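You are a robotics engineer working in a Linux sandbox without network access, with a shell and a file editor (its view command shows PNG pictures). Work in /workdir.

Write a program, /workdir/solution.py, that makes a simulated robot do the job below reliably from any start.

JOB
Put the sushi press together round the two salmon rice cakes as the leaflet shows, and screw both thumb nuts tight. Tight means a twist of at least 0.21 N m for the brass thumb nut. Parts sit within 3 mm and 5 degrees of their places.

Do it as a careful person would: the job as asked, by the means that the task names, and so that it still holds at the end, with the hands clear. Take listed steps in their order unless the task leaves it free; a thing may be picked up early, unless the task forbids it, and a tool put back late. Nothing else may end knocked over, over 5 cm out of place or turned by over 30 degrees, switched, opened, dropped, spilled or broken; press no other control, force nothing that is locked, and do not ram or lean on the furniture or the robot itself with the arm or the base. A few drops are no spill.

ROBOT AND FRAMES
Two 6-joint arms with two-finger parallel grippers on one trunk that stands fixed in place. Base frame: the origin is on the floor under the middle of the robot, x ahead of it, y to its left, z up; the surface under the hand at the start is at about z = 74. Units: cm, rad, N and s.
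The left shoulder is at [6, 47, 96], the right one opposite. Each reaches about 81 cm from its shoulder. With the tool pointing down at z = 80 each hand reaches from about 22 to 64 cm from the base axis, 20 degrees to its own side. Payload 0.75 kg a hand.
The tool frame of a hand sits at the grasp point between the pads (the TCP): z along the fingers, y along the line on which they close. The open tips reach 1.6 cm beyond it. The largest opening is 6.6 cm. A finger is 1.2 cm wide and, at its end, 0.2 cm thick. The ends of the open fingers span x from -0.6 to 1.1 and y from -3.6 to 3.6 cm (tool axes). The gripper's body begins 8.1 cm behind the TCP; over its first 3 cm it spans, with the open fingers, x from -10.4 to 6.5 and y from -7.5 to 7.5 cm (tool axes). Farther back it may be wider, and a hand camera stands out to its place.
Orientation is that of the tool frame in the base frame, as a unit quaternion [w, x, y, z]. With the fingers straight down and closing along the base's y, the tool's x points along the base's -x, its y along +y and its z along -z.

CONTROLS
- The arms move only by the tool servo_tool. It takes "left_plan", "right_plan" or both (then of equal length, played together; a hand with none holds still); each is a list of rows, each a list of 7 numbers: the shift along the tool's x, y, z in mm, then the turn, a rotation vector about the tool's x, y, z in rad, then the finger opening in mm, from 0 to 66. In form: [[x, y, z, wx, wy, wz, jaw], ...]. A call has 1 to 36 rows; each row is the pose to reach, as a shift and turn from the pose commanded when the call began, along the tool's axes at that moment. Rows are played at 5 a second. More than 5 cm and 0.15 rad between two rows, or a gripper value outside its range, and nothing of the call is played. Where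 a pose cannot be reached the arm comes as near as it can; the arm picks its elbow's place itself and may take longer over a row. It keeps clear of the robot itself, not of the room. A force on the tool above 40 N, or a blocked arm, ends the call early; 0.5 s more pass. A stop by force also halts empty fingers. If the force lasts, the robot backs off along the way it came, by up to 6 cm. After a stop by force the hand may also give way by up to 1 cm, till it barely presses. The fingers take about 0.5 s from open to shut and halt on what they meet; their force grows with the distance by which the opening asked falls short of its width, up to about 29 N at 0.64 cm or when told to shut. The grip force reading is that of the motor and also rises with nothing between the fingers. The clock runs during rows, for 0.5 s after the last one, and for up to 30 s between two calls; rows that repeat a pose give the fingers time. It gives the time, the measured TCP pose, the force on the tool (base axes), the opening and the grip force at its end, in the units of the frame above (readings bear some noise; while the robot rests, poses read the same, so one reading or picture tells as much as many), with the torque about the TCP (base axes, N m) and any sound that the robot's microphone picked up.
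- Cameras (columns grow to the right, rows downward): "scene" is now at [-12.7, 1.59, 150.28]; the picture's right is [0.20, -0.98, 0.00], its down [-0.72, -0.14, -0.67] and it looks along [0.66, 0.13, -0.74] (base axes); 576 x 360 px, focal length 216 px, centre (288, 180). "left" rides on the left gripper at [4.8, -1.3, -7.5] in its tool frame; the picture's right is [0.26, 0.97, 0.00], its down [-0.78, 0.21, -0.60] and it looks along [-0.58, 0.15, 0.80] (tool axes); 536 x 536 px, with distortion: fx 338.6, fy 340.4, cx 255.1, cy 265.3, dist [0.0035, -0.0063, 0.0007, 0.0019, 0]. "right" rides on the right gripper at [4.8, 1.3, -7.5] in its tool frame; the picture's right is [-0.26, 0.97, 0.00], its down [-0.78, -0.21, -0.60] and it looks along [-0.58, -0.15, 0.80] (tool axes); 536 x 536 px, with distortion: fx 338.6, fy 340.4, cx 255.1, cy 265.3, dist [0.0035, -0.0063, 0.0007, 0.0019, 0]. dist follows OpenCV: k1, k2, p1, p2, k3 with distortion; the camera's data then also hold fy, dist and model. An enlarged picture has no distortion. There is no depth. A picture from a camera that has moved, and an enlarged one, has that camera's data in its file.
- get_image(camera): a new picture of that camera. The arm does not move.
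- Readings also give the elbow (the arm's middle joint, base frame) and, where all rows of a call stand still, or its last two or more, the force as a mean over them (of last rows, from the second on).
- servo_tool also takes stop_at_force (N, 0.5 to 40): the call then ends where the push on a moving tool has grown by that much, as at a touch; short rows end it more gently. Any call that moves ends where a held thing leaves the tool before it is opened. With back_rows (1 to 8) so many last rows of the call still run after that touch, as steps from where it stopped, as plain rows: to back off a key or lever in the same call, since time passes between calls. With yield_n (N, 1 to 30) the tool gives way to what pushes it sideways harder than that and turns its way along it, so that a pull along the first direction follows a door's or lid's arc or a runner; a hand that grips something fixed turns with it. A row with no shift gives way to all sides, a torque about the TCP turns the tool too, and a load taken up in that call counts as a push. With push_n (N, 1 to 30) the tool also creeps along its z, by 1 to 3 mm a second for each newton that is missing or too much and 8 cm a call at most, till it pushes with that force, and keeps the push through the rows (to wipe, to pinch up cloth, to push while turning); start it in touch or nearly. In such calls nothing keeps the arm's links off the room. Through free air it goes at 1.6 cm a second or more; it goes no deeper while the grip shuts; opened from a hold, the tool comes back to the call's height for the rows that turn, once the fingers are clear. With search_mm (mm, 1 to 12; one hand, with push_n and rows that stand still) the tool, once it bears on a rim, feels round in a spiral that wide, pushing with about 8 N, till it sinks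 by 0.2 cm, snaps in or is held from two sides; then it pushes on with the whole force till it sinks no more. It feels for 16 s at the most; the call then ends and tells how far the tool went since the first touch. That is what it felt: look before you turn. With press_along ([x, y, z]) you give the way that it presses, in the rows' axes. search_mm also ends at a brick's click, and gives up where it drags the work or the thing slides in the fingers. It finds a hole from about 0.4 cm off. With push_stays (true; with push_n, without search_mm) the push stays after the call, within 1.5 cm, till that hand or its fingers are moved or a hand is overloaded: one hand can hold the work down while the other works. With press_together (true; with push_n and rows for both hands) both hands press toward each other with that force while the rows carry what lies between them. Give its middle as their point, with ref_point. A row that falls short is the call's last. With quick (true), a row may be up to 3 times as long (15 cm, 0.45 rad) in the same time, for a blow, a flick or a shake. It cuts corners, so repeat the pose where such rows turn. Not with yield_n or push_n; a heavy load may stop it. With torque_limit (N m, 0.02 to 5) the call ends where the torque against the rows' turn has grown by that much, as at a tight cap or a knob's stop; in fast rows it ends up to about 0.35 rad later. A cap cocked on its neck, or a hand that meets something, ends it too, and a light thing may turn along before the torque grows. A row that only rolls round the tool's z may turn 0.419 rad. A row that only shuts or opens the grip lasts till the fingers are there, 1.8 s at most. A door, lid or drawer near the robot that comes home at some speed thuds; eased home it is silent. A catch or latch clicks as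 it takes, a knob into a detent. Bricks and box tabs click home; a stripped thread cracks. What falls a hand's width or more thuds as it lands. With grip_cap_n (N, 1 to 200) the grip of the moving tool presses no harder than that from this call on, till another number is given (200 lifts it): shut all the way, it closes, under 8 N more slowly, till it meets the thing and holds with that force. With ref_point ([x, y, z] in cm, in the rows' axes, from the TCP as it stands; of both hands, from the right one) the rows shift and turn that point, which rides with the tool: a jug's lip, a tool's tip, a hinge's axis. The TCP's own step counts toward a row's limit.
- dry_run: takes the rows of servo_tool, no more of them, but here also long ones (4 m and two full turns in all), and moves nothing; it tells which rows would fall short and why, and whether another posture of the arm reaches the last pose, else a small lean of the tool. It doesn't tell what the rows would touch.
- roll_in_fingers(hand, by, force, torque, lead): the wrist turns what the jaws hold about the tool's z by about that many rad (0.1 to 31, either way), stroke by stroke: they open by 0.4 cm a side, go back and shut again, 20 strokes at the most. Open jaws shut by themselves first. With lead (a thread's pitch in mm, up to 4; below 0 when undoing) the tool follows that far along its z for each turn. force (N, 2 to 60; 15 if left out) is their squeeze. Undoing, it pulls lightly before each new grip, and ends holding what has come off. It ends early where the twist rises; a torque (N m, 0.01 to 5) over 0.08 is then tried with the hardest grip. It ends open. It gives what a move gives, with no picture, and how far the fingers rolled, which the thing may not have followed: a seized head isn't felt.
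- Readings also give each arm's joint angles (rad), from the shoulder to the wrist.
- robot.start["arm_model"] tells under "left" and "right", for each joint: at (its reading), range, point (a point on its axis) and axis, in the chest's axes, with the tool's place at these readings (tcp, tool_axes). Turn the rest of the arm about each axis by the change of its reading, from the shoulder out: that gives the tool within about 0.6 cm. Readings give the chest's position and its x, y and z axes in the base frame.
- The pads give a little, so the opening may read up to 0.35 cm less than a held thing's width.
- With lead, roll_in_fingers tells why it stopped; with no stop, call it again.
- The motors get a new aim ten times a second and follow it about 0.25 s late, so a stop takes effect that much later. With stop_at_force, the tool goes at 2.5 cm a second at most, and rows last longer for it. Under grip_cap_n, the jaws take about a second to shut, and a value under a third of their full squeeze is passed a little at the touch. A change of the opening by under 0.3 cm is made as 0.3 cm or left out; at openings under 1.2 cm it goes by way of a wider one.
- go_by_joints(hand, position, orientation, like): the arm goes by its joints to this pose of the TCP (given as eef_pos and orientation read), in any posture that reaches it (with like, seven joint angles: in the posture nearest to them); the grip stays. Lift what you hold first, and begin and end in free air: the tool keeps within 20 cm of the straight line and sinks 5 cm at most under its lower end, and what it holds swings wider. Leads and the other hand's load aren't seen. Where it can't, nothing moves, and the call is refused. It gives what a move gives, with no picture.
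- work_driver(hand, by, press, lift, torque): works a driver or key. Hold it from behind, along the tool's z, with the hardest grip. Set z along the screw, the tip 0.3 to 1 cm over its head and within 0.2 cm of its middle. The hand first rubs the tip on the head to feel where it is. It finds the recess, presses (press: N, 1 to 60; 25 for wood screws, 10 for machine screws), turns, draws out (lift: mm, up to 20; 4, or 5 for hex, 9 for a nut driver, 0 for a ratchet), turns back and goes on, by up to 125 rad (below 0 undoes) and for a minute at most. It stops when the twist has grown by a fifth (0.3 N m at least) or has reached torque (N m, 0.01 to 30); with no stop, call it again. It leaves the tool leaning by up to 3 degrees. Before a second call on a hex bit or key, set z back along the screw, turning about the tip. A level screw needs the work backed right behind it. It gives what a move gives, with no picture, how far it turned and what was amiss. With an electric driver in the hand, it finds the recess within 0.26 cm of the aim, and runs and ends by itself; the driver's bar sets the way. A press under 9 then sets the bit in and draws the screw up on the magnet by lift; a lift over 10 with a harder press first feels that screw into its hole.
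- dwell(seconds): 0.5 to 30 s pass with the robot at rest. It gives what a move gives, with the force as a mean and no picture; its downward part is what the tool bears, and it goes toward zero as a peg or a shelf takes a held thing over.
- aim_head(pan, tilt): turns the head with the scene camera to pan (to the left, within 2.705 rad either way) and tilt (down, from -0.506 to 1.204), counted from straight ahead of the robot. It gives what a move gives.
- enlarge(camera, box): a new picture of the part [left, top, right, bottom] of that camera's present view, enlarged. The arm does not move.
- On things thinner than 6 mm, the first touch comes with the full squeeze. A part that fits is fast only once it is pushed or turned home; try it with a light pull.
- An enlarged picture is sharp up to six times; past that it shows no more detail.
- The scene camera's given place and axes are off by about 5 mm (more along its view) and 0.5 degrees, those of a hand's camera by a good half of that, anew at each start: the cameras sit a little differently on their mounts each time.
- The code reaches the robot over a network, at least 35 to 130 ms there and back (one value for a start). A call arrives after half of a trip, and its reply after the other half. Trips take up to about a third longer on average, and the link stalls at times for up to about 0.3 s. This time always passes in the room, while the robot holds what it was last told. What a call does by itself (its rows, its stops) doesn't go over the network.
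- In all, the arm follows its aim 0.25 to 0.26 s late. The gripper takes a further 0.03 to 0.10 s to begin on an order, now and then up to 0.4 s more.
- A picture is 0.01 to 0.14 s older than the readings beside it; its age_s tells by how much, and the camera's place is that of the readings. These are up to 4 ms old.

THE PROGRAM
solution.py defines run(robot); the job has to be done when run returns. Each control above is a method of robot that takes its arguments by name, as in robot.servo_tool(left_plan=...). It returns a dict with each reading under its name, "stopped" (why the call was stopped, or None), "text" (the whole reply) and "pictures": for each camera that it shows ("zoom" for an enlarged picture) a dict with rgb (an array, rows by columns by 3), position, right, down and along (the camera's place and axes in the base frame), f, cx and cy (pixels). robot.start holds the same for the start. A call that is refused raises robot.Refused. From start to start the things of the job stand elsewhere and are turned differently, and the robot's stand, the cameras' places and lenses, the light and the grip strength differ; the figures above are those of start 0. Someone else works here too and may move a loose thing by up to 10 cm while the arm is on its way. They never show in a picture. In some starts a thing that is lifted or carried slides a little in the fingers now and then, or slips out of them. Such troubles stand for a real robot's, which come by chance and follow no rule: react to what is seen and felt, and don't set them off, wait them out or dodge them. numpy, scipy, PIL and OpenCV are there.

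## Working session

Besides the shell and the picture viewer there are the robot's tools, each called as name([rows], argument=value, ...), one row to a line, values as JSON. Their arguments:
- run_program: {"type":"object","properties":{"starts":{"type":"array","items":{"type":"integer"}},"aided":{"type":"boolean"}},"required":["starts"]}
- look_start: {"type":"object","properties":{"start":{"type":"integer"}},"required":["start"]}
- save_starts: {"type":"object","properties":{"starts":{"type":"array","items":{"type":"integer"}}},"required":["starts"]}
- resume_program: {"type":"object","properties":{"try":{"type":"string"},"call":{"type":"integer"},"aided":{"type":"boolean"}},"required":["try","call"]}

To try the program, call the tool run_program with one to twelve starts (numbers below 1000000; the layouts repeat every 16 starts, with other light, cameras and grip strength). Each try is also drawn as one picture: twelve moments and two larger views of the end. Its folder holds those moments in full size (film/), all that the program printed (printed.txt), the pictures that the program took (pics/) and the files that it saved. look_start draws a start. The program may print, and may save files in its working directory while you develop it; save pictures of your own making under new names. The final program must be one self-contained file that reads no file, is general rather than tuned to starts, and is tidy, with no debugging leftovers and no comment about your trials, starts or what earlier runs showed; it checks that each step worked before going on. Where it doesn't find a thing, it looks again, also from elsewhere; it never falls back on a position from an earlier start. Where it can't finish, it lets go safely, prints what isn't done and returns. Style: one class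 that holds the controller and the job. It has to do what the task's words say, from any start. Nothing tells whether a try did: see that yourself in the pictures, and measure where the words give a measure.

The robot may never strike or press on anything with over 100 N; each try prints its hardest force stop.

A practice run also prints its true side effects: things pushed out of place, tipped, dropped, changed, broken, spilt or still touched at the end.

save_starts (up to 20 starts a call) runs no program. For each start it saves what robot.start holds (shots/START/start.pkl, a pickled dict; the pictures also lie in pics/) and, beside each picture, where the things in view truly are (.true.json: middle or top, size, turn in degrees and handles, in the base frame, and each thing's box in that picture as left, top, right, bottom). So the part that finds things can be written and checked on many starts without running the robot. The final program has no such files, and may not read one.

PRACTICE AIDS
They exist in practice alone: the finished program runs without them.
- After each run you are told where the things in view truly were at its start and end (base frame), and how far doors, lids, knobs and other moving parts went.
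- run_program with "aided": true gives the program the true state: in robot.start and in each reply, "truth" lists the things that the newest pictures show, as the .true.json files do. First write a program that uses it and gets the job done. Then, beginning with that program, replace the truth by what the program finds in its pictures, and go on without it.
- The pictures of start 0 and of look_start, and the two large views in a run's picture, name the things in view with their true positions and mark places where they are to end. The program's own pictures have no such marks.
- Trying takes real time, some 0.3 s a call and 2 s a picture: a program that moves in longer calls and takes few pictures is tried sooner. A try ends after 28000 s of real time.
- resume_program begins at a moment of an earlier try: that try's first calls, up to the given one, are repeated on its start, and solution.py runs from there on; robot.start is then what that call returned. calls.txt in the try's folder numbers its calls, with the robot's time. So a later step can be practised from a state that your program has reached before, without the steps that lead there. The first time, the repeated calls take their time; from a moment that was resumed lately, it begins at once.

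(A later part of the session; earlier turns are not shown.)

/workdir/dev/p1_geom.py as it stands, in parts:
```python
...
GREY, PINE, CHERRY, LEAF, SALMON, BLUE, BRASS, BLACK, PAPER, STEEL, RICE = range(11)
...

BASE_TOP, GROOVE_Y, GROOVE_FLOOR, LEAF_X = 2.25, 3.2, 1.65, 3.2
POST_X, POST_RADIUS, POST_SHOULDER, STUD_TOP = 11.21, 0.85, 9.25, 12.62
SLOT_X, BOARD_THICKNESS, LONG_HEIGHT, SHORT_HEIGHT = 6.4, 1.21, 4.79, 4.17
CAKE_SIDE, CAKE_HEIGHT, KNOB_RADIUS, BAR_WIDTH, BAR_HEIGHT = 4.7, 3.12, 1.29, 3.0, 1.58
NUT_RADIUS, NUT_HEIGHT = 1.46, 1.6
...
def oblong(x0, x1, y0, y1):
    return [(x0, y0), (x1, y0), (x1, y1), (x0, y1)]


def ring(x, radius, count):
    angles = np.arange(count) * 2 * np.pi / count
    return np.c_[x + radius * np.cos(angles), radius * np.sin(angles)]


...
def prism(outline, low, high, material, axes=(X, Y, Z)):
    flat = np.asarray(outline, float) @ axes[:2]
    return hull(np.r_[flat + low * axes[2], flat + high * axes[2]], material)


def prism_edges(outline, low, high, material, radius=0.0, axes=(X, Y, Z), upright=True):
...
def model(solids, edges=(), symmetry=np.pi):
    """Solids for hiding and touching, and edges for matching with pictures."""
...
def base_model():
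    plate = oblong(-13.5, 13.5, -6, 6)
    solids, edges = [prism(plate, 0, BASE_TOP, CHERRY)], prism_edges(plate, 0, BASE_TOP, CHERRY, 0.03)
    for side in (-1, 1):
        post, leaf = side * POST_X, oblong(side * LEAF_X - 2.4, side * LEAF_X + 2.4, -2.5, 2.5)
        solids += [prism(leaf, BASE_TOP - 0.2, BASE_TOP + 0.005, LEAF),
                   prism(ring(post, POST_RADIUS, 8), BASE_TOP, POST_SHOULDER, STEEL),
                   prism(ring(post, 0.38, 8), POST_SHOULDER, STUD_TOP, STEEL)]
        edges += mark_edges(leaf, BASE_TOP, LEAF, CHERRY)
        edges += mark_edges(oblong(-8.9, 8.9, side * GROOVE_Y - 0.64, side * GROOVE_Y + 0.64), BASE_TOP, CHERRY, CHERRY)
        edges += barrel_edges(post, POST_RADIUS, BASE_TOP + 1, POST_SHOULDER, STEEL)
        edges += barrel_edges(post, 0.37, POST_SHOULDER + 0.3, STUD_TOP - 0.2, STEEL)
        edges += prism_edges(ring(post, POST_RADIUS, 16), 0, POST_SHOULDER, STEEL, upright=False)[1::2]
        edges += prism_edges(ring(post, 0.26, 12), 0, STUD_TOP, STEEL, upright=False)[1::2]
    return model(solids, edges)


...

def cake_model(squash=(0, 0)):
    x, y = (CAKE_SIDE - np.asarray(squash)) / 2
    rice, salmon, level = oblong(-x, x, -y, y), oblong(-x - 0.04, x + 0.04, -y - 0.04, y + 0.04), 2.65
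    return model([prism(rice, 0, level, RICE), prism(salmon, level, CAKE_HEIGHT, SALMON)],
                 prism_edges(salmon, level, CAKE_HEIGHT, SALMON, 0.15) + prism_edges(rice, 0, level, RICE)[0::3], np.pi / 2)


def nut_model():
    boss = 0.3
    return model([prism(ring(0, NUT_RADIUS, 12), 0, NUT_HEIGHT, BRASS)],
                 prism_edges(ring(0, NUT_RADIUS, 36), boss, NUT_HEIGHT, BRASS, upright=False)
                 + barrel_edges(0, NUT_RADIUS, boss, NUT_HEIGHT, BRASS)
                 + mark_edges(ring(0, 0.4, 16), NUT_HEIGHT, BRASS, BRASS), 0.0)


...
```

View /tmp/m.png

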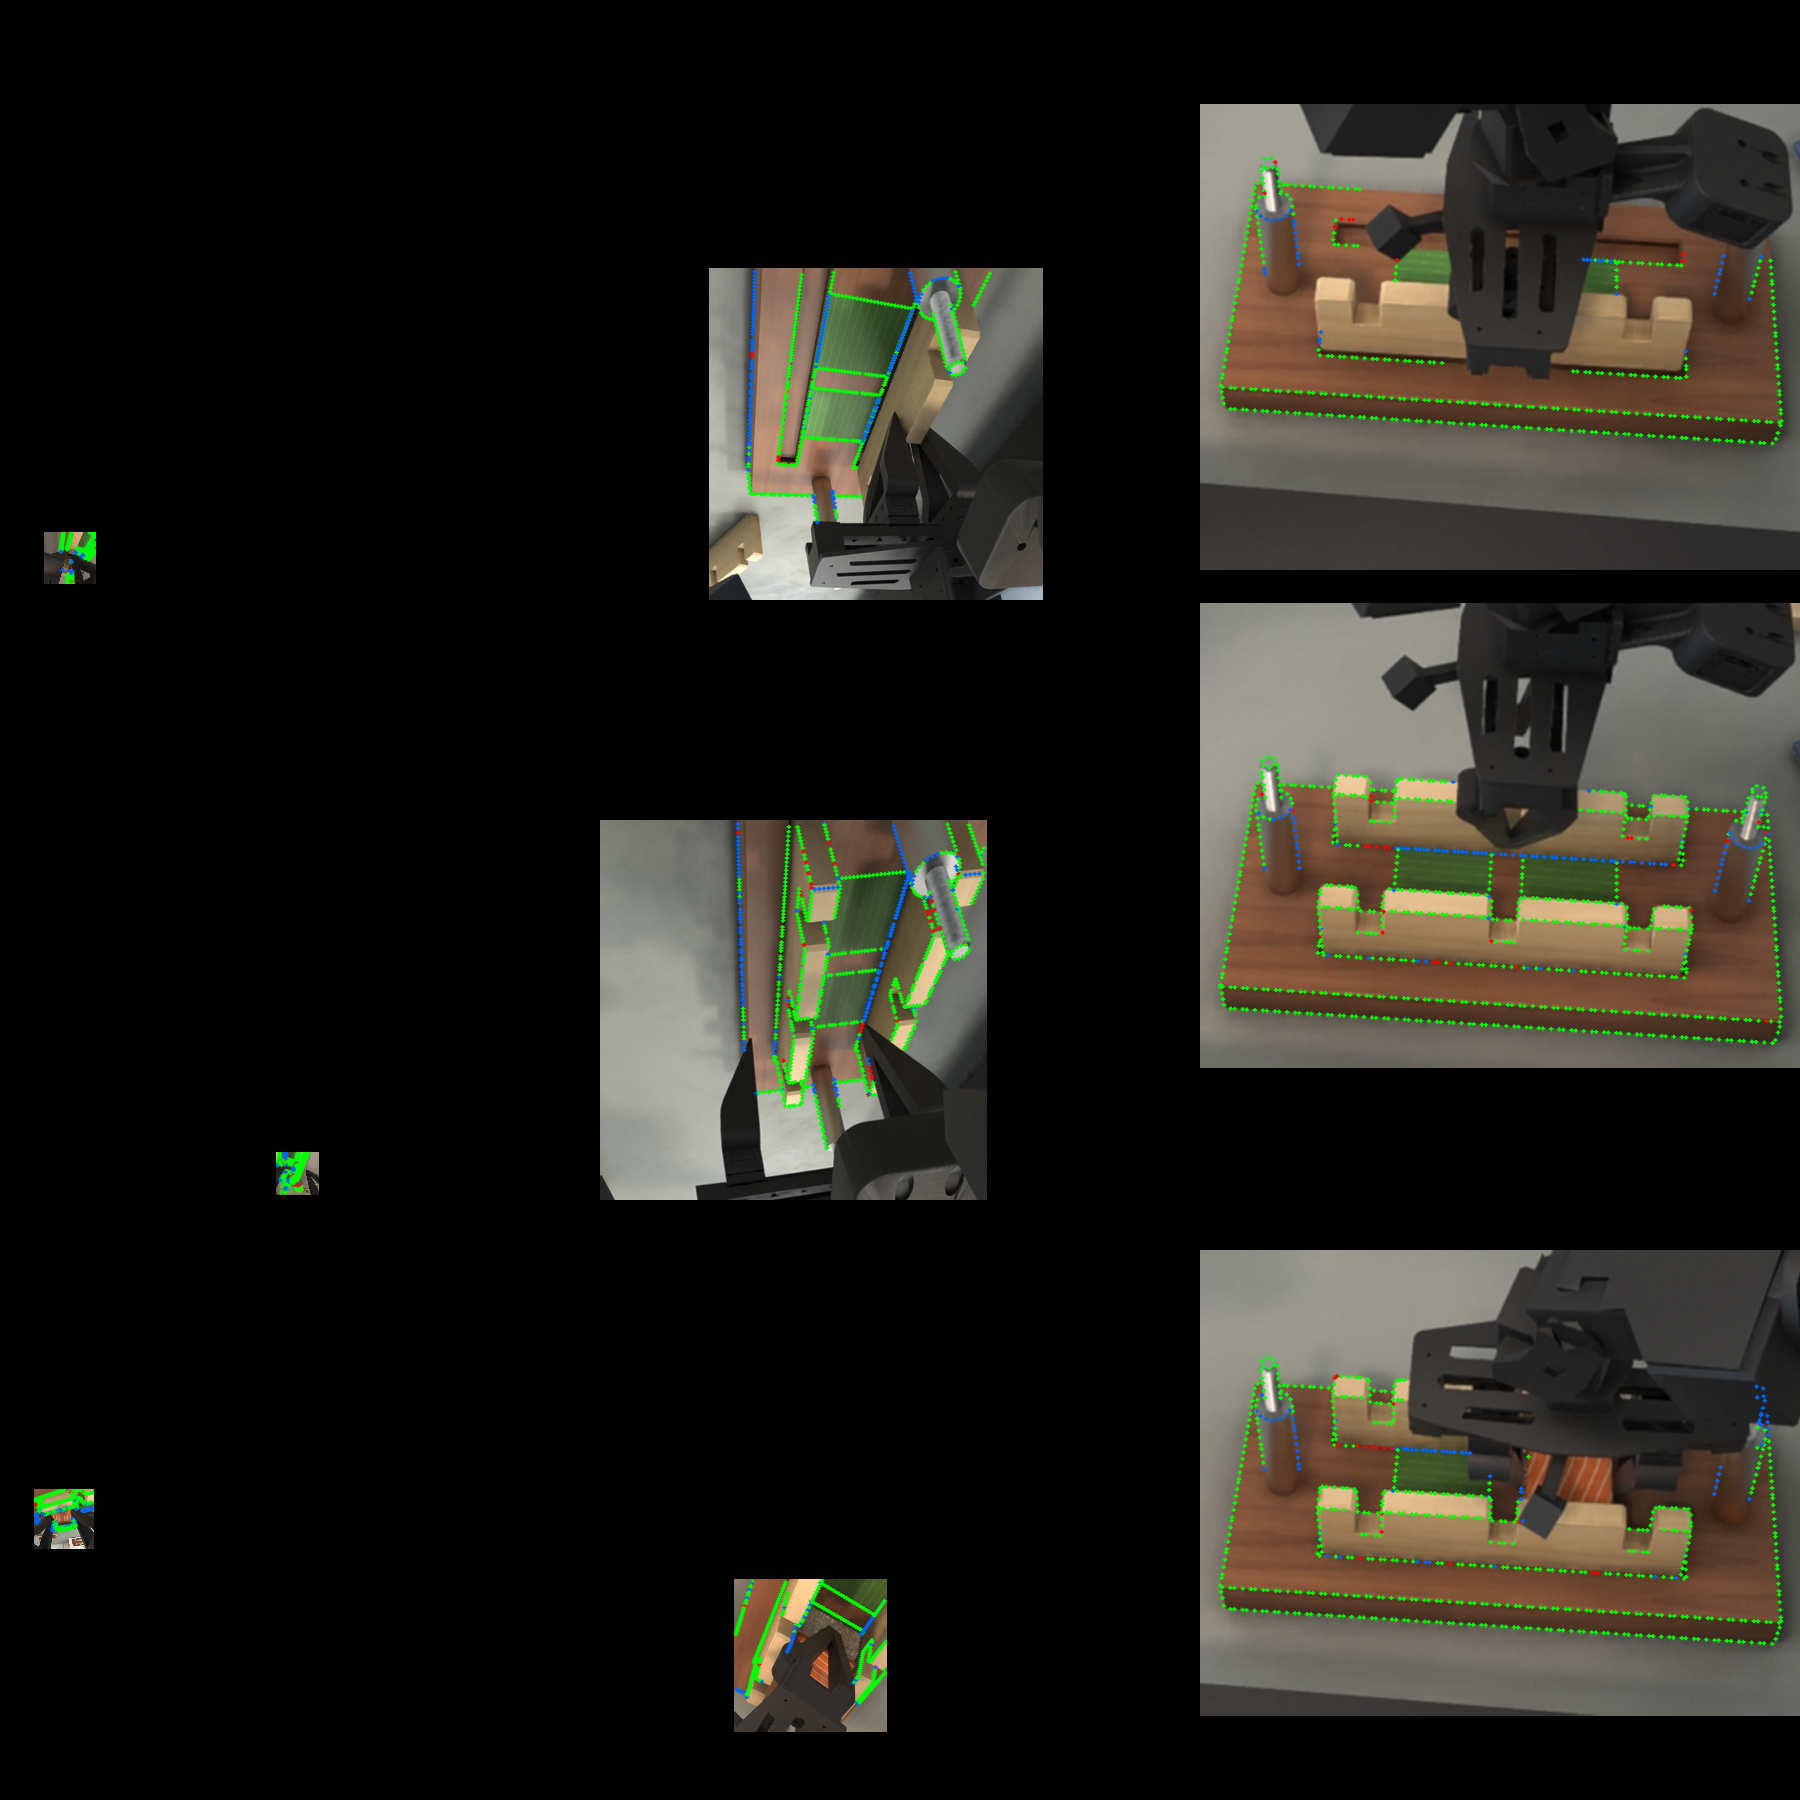

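```bash
cd /workdir/dev; grep -n "" ../runs/013_start0/notes.txt | sed -n '1,3p;$p' | cut -c1-150; awk '/>> lower/{p=1} p' ../runs/013_start0/notes.txt | sed -n '1,60p' | cut -c1-170; tail -2 ../runs/015_start0/notes.txt; awk '/^\[(33[5-9]|34[0-9]|35[01]) /' ../runs/015_start0/notes.txt | cut -c1-170
```

```text
1:[74 t=0 w=1] scan 15 sh0.84 []
2:[74 t=0 w=2] way long board ('left', np.float64(0.5793270858651893), np.float64(1.5217224251948532e-32))
3:[74 t=0 w=2] >> fit_part  long board
135:[195 t=274 w=67] end
[80 t=121 w=6] >> lower left 
[81 t=122 w=6]    mv l 1 want [-0.03 -0.05 -0.3 ] err [-0.07  0.04 -0.1 ] [0.  0.2 0.1] F [-4.  2.  1.]
[82 t=123 w=6]    mv l 1 want [ 0.07 -0.04 -0.09] err [ 0.1  -0.03  0.03] [-0.1  0.1 -0.2] F [-5.  1.  2.]
[83 t=124 w=7] grip left 1.07
[84 t=126 w=7] grip left 1.07
[85 t=127 w=7]    mv l 3 want [0.  0.  1.5] err [-0.13  0.02 -0.31] [ 0.1  0.6 -0. ] F [ 1. -1. -3.]
[87 t=136 w=11]    mv l 39 want [-22.63 -31.07   3.57] err [-0.13  0.03 -0.1 ] [ 0.1  0.2 -0.4] F [ 0. -1.  1.]
[88 t=143 w=13]    mv r 31 want [12.54 39.15 -4.93] err [-0.08 -0.07 -0.06] [-0.4  0.1  0.4] F [0. 0. 2.]
[91 t=143 w=14] look l hand [-0.43  0.09  0.03] [-0.3  0.2 -0.2] part [ 0.01 -0.12 -0.53] [ 0.3  0.2 -0.1] 0.91 314 obs [-0.08 -0.04  0.31] [0.2 0.5 0.8] 
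[91 t=143 w=14] >> line_up left long board 1.2
[92 t=144 w=15]    mv l 2 want [ 0.55 -0.08 -0.91] err [ 0.01  0.16 -0.11] [0.5 0.2 0.1] F [-2.  4.  0.]
[93 t=145 w=15]    mv l 1 want [-0.01 -0.16  0.  ] err [ 0.13 -0.12  0.01] [-0.4 -0.2 -0. ] F [ 1. -3. -1.]
[94 t=146 w=15]    mv l 1 want [-0.13  0.12  0.  ] err [-0.05  0.24 -0.25] [ 0.4  0.  -0. ] F [ 2. -2. -2.]
[95 t=146 w=16]    mv l 1 want [ 0.05 -0.24  0.  ] err [-0.03  0.22 -0.05] [ 0.3  0.1 -0. ] F [-3.  5.  1.]
[96 t=147 w=16]    mv l 1 want [ 0.03 -0.22  0.  ] err [ 0.08 -0.1  -0.05] [-0.  -0.1 -0.1] F [-2.  5.  1.]
[97 t=148 w=16]    mv l 1 want [-0.08  0.1   0.05] err [-0.08  0.08 -0.36] [ 0.1  0.1 -0.1] F [ 4. -6. -2.]
[98 t=149 w=17]    mv l 1 want [ 0.08 -0.08  0.36] err [-0.08  0.09 -0.26] [0.3 0.2 0.5] F [ 1. -1. -2.]
[101 t=149 w=18] look l hand [ 0.02  0.02 -0.01] [-0.1  0.  -0. ] part [ 0.01 -0.01 -0.01] [ 0.2 -0.1  0. ] 0.94 309 obs [-0.01  0.01 -0.  ] [-0.1 -0.   0. ] 
[102 t=150 w=18]    mv l 1 want [ 0.06 -0.08  0.28] err [-0.04  0.    0.01] [ 0.   0.  -0.1] F [ 2. -3. -3.]
[105 t=150 w=19] look l hand [-0.01  0.01 -0.  ] [-0.1  0.   0.1] part [-0.01  0.   -0.  ] [0.1 0.1 0.1] 0.98 297 obs [-0.01  0.01  0.  ] [-0. -0. -0.] 
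[105 t=150 w=19] >> lower left 
[106 t=151 w=20]    mv l 1 want [ 0.04 -0.02 -0.3 ] err [0.03 0.03 0.02] [ 0.1 -0.1 -0.2] F [-0.  1.  2.]
[107 t=152 w=20]    mv l 1 want [-0.03 -0.03 -0.3 ] err [0.02 0.06 0.01] [ 0.2  0.  -0.3] F [1. 0. 3.]
[108 t=153 w=20]    mv l 1 want [-0.02 -0.06 -0.3 ] err [ 0.02 -0.04  0.01] [-0.2 -0.   0.1] F [ 0. -1.  1.]
[109 t=153 w=21]    mv l 1 want [-0.02  0.04 -0.14] err [ 0.03 -0.02  0.08] [-0.1 -0.1  0.1] F [1. 0. 7.]
[110 t=154 w=21]    mv l 1 want [-0.03  0.02 -0.08] err [ 0.02 -0.02  0.09] [-0.1 -0.1  0.1] F [-2.  3.  4.]
[111 t=155 w=21]    mv l 1 want [-0.02  0.02 -0.09] err [ 0.02 -0.02  0.09] [-0.1 -0.1  0.1] F [-2.  5.  4.]
[112 t=156 w=22]    mv l 1 want [-0.02  0.02 -0.09] err [ 0.04 -0.04  0.09] [ 0.2  0.  -0.1] F [-2.  5.  5.]
[115 t=156 w=23] look l hand [-0.02 -0.02 -0.  ] [-0.  0. -0.] part [ 0.    0.   -0.01] [ 0.1  0.3 -0. ] 0.94 183 obs [-0.01  0.03 -0.  ] [ 0.  -0.1 -0. ] 
[115 t=156 w=23] left 0.085
[117 t=160 w=24]    mv l 2 want [0.  0.  0.1] err [-0.07  0.11 -0.08] [0.2 0.2 0. ] F [-0. -0. -3.]
[118 t=161 w=24]    mv l 5 want [0. 0. 4.] err [-0.03  0.17 -0.32] [ 0.3  0.  -0.1] F [ 1. -1. -3.]
[122 t=163 w=26] look l hand [ 0.    0.02 -0.01] [-0.1 -0.2  0.1] part [ 0.02 -0.02  0.08] [ 0.2  0.4 -0.2] 0.98 233 obs [-0.04 -0.01 -0.01] [-0.1 -0.   0.1] pl0.7
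[122 t=163 w=26] seated [ 0.   -0.01  0.08  0.    0.01 -0.  ] 0.983
[123 t=171 w=27]    mv l 34 want [-2.52 50.14 18.99] err [-0.11 -0.1   0.12] [-0.1 -0.1  0.2] F [3. 1. 2.]
[125 t=179 w=29]    mv r 31 want [-12.3  -38.89   4.94] err [ 0.02 -0.    0.22] [ 0.1 -0.5  0.1] F [ 3. -1.  3.]
[130 t=180 w=30] scan 15  []
[130 t=180 w=31] way long board ('left', np.float64(0.8123351634108669), np.float64(1.5217224251948532e-32))
[130 t=180 w=31] >> fit_part  long board
[130 t=180 w=31] >> take left long board 
[131 t=187 w=32]    mv l 28 want [ 14.34 -22.12 -16.2 ] err [ 0.06 -0.03 -0.02] [ 0.1 -0.2 -0.1] F [1. 0. 3.]
[132 t=187 w=32] look l hand [ 0.16  0.02 -0.04] [0.4 0.2 0.1] 
[133 t=189 w=33]    mv l 4 want [ 0.44  1.37 -4.94] err [ 0.03  0.1  -0.05] [ 0.1  0.1 -0.1] F [1. 0. 1.]
[134 t=189 w=33] look l hand [ 0.01 -0.01  0.07] [-0.1 -0.  -0. ] 
[136 t=192 w=34]    mv l 5 want [ 0.02 -0.13 -3.48] err [0.04 0.03 0.02] [-0.  -0.2  0.1] F [ 1. -0.  1.]
[136 t=192 w=34] >> lower left 
[137 t=193 w=34]    mv l 1 want [-0.04 -0.03 -0.3 ] err [-0.1   0.05 -0.03] [0.2 0.2 0. ] F [-1.  0.  2.]
[138 t=194 w=34]    mv l 1 want [ 0.1  -0.05 -0.19] err [-0.08  0.04 -0.06] [0.1 0.2 0. ] F [-3.  2.  3.]
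[139 t=195 w=35] grip left 1.07
[140 t=197 w=35] grip left 1.07
[141 t=198 w=35]    mv l 3 want [0.  0.  1.5] err [-0.02  0.05 -0.2 ] [ 0.2  0.5 -0.4] F [ 0. -0. -4.]
[143 t=208 w=39]    mv l 46 want [ -5.85 -29.51   3.45] err [-0.02  0.05 -0.09] [ 0.1 -0.1 -0.2] F [-0. -1.  1.]
[144 t=214 w=41]    mv r 28 want [15.   37.01 -4.87] err [ 0.01  0.01 -0.11] [-0.3  0.   0.2] F [1. 0. 1.]
[147 t=214 w=43] look l hand [-0.08 -0.1  -0.  ] [-0.1 -0.4  0. ] part [ 0.   -0.03 -0.02] [-0.2  0.2 -0. ] 0.95 315 obs [-0.06  0.11 -0.16] [ 0.1 -0.1 -0.2] pl0.7
[147 t=214 w=43] >> line_up left long board 1.2
[148 t=216 w=43]    mv l 2 want [ 0.14 -0.03 -1.24] err [-0.02  0.02 -0.13] [ 0.2 -0.   0.2] F [-3.  5. -1.]
[151 t=216 w=44] look l hand [ 0.01  0.03 -0.07] [-0.2  0.2 -0.1] part [0.   0.   0.04] [ 0.3 -0.3  0.1] 0.97 296 obs [-0.05  0.03 -0.01] [ 0.  0. -0.] 
[151 t=216 w=44] >> lower left 
[152 t=217 w=45]    mv l 1 want [ 0.01 -0.05 -0.3 ] err [0.   0.04 0.02] [-0.   0.1  0.2] F [ 0. -1.  1.]
[153 t=218 w=45]    mv l 1 want [-0.   -0.04 -0.3 ] err [0.   0.07 0.  ] [0.1 0.1 0. ] F [-1.  0.  2.]

[358 t=437 w=92] end
[335 t=419 w=83] look l hand [ 0.03 -0.02  0.02] [ 0.1 -0.  -0.1] part [-0.02  0.   -0.  ] [ 0.1 -0.1  0.1] 0.64 174 obs [-0.01  0.   -0.  ] [ 0.1 -0.  -0.1] le0.6 ba0.7 
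[335 t=419 w=83] >> lower left 
[336 t=420 w=84]    mv l 1 want [-0.02 -0.01 -0.3 ] err [-0.01  0.06  0.13] [ 0.1 -0.  -0. ] F [ 1. -2.  2.]
[337 t=421 w=84]    mv l 1 want [ 0.01 -0.06 -0.3 ] err [-0.05  0.03 -0.07] [ 0.1  0.1 -0. ] F [ 1. -1.  2.]
[338 t=422 w=84]    mv l 1 want [ 0.05 -0.03 -0.3 ] err [-0.03 -0.02 -0.14] [ 0.  -0.  -0.2] F [ 2. -1.  2.]
[339 t=423 w=84]    mv l 1 want [ 0.03  0.02 -0.3 ] err [-0.08  0.05 -0.11] [ 0.   0.1 -0.1] F [-1.  2.  1.]
[340 t=424 w=85]    mv l 1 want [ 0.08 -0.05 -0.3 ] err [0.02 0.06 0.06] [0.  0.1 0.1] F [-2.  4.  1.]
[341 t=424 w=85]    mv l 1 want [-0.02 -0.06 -0.3 ] err [ 0.09 -0.02 -0.07] [-0.1 -0.   0.3] F [0. 2. 1.]
[342 t=425 w=85]    mv l 1 want [-0.09  0.02 -0.3 ] err [0.08 0.04 0.06] [ 0.  -0.   0.1] F [ 1. -1.  5.]
[343 t=426 w=86]    mv l 1 want [-0.08 -0.04 -0.3 ] err [0.15 0.02 0.22] [-0.2 -0.2  0. ] F [ 2. -1.  7.]
[344 t=427 w=86]    mv l 1 want [-0.15 -0.02 -0.3 ] err [0.19 0.   0.2 ] [-0.1 -0.4  0. ] F [-1.  4.  6.]
[345 t=427 w=87]    mv l 1 want [-0.19 -0.   -0.3 ] err [0.23 0.05 0.14] [-0.1 -0.2  0.1] F [0. 1. 8.]
[346 t=428 w=87]    mv l 1 want [-0.23 -0.05 -0.3 ] err [ 0.25 -0.01  0.24] [-0.2 -0.2  0.1] F [2. 0. 9.]
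[347 t=429 w=87]    mv l 1 want [-0.25  0.01 -0.26] err [ 0.26 -0.    0.23] [-0.3 -0.1  0.1] F [ 2.  2. 12.]
[348 t=430 w=88]    mv l 1 want [-0.26  0.   -0.23] err [ 0.26 -0.01  0.19] [-0.2 -0.4 -0. ] F [ 2.  0. 13.]
[351 t=430 w=89] look l hand [-0.02  0.01 -0.04] [ 0.1  0.1 -0. ] part [-0.04  0.    0.03] [-0.3  5.6 -0.1] 0.54 112 obs [-0.06  0.01 -0.07] [-0.  0.  0.] le0.6 ba0.6 ca0
[351 t=430 w=89] left 0.191
```

```bash
cd /workdir/dev; cp -r /workdir/dev /tmp/dev_backup1 2>/dev/null; python3 - <<'E'
import re
def sub(f,a,b,cnt=1):
    s=open(f).read(); assert a in s,(f,a); open(f,'w').write(s.replace(a,b,cnt))
g='p1_geom.py'
sub(g,'= 2.25, 3.2, 1.65, 3.2','= 2.35, 3.2, 1.75, 3.2')
sub(g,'= 11.21, 0.85, 9.25, 12.62','= 11.21, 0.85, 9.2, 12.6')
sub(g,'= 6.4, 1.21, 4.79, 4.17','= 6.41, 1.21, 4.79, 4.18')
sub(g,'= 4.7, 3.12, 1.29, 3.0, 1.58','= 4.72, 3.2, 1.29, 3.0, 1.58')
sub(g,'prism_edges(plate, 0, BASE_TOP, CHERRY, 0.03)','prism_edges(plate, 0.05, BASE_TOP - 0.08, CHERRY, 0.03)')
sub(g,'oblong(side * LEAF_X - 2.4, side * LEAF_X + 2.4, -2.5, 2.5)','oblong(side * LEAF_X - 2.4, side * LEAF_X + 2.4, -2.42, 2.42)')
sub(g,'oblong(-8.9, 8.9, side * GROOVE_Y - 0.64, side * GROOVE_Y + 0.64)','oblong(-9, 9, side * GROOVE_Y - 0.78, side * GROOVE_Y + 0.78)')
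sub(g,'ring(post, 0.26, 12)','ring(post, 0.31, 12)')
s=open(g).read()
a=s.index('def cake_model'); b=s.index('def nut_model')
s=s[:a]+'''def cake_model(sides=(CAKE_SIDE, CAKE_SIDE)):
    salmon, rice = (oblong(-x, x, -y, y) for x, y in (np.array(sides) / 2, np.minimum(np.add(sides, 0.14), CAKE_SIDE) / 2))
    level, grains = CAKE_HEIGHT - 0.49, prism_edges(rice, 0.2, CAKE_HEIGHT - 0.8, RICE, 0.1)
    return model([prism(rice, 0, level, RICE), prism(salmon, level, CAKE_HEIGHT, SALMON)],
                 prism_edges(salmon, level, CAKE_HEIGHT, SALMON, 0.15) + grains[0::3] + grains[2::3], np.pi / 2)


'''+s[b:]
open(g,'w').write(s)
E
grep -n "sides" p1_geom.py | head
```

```text
115:def sides(outline):
147:    a, b, normals = (part @ axes[:2] for part in sides(outline))
161:            for a, b, normal in zip(*sides(outline))]
231:def cake_model(sides=(CAKE_SIDE, CAKE_SIDE)):
232:    salmon, rice = (oblong(-x, x, -y, y) for x, y in (np.array(sides) / 2, np.minimum(np.add(sides, 0.14), CAKE_SIDE) / 2))
```

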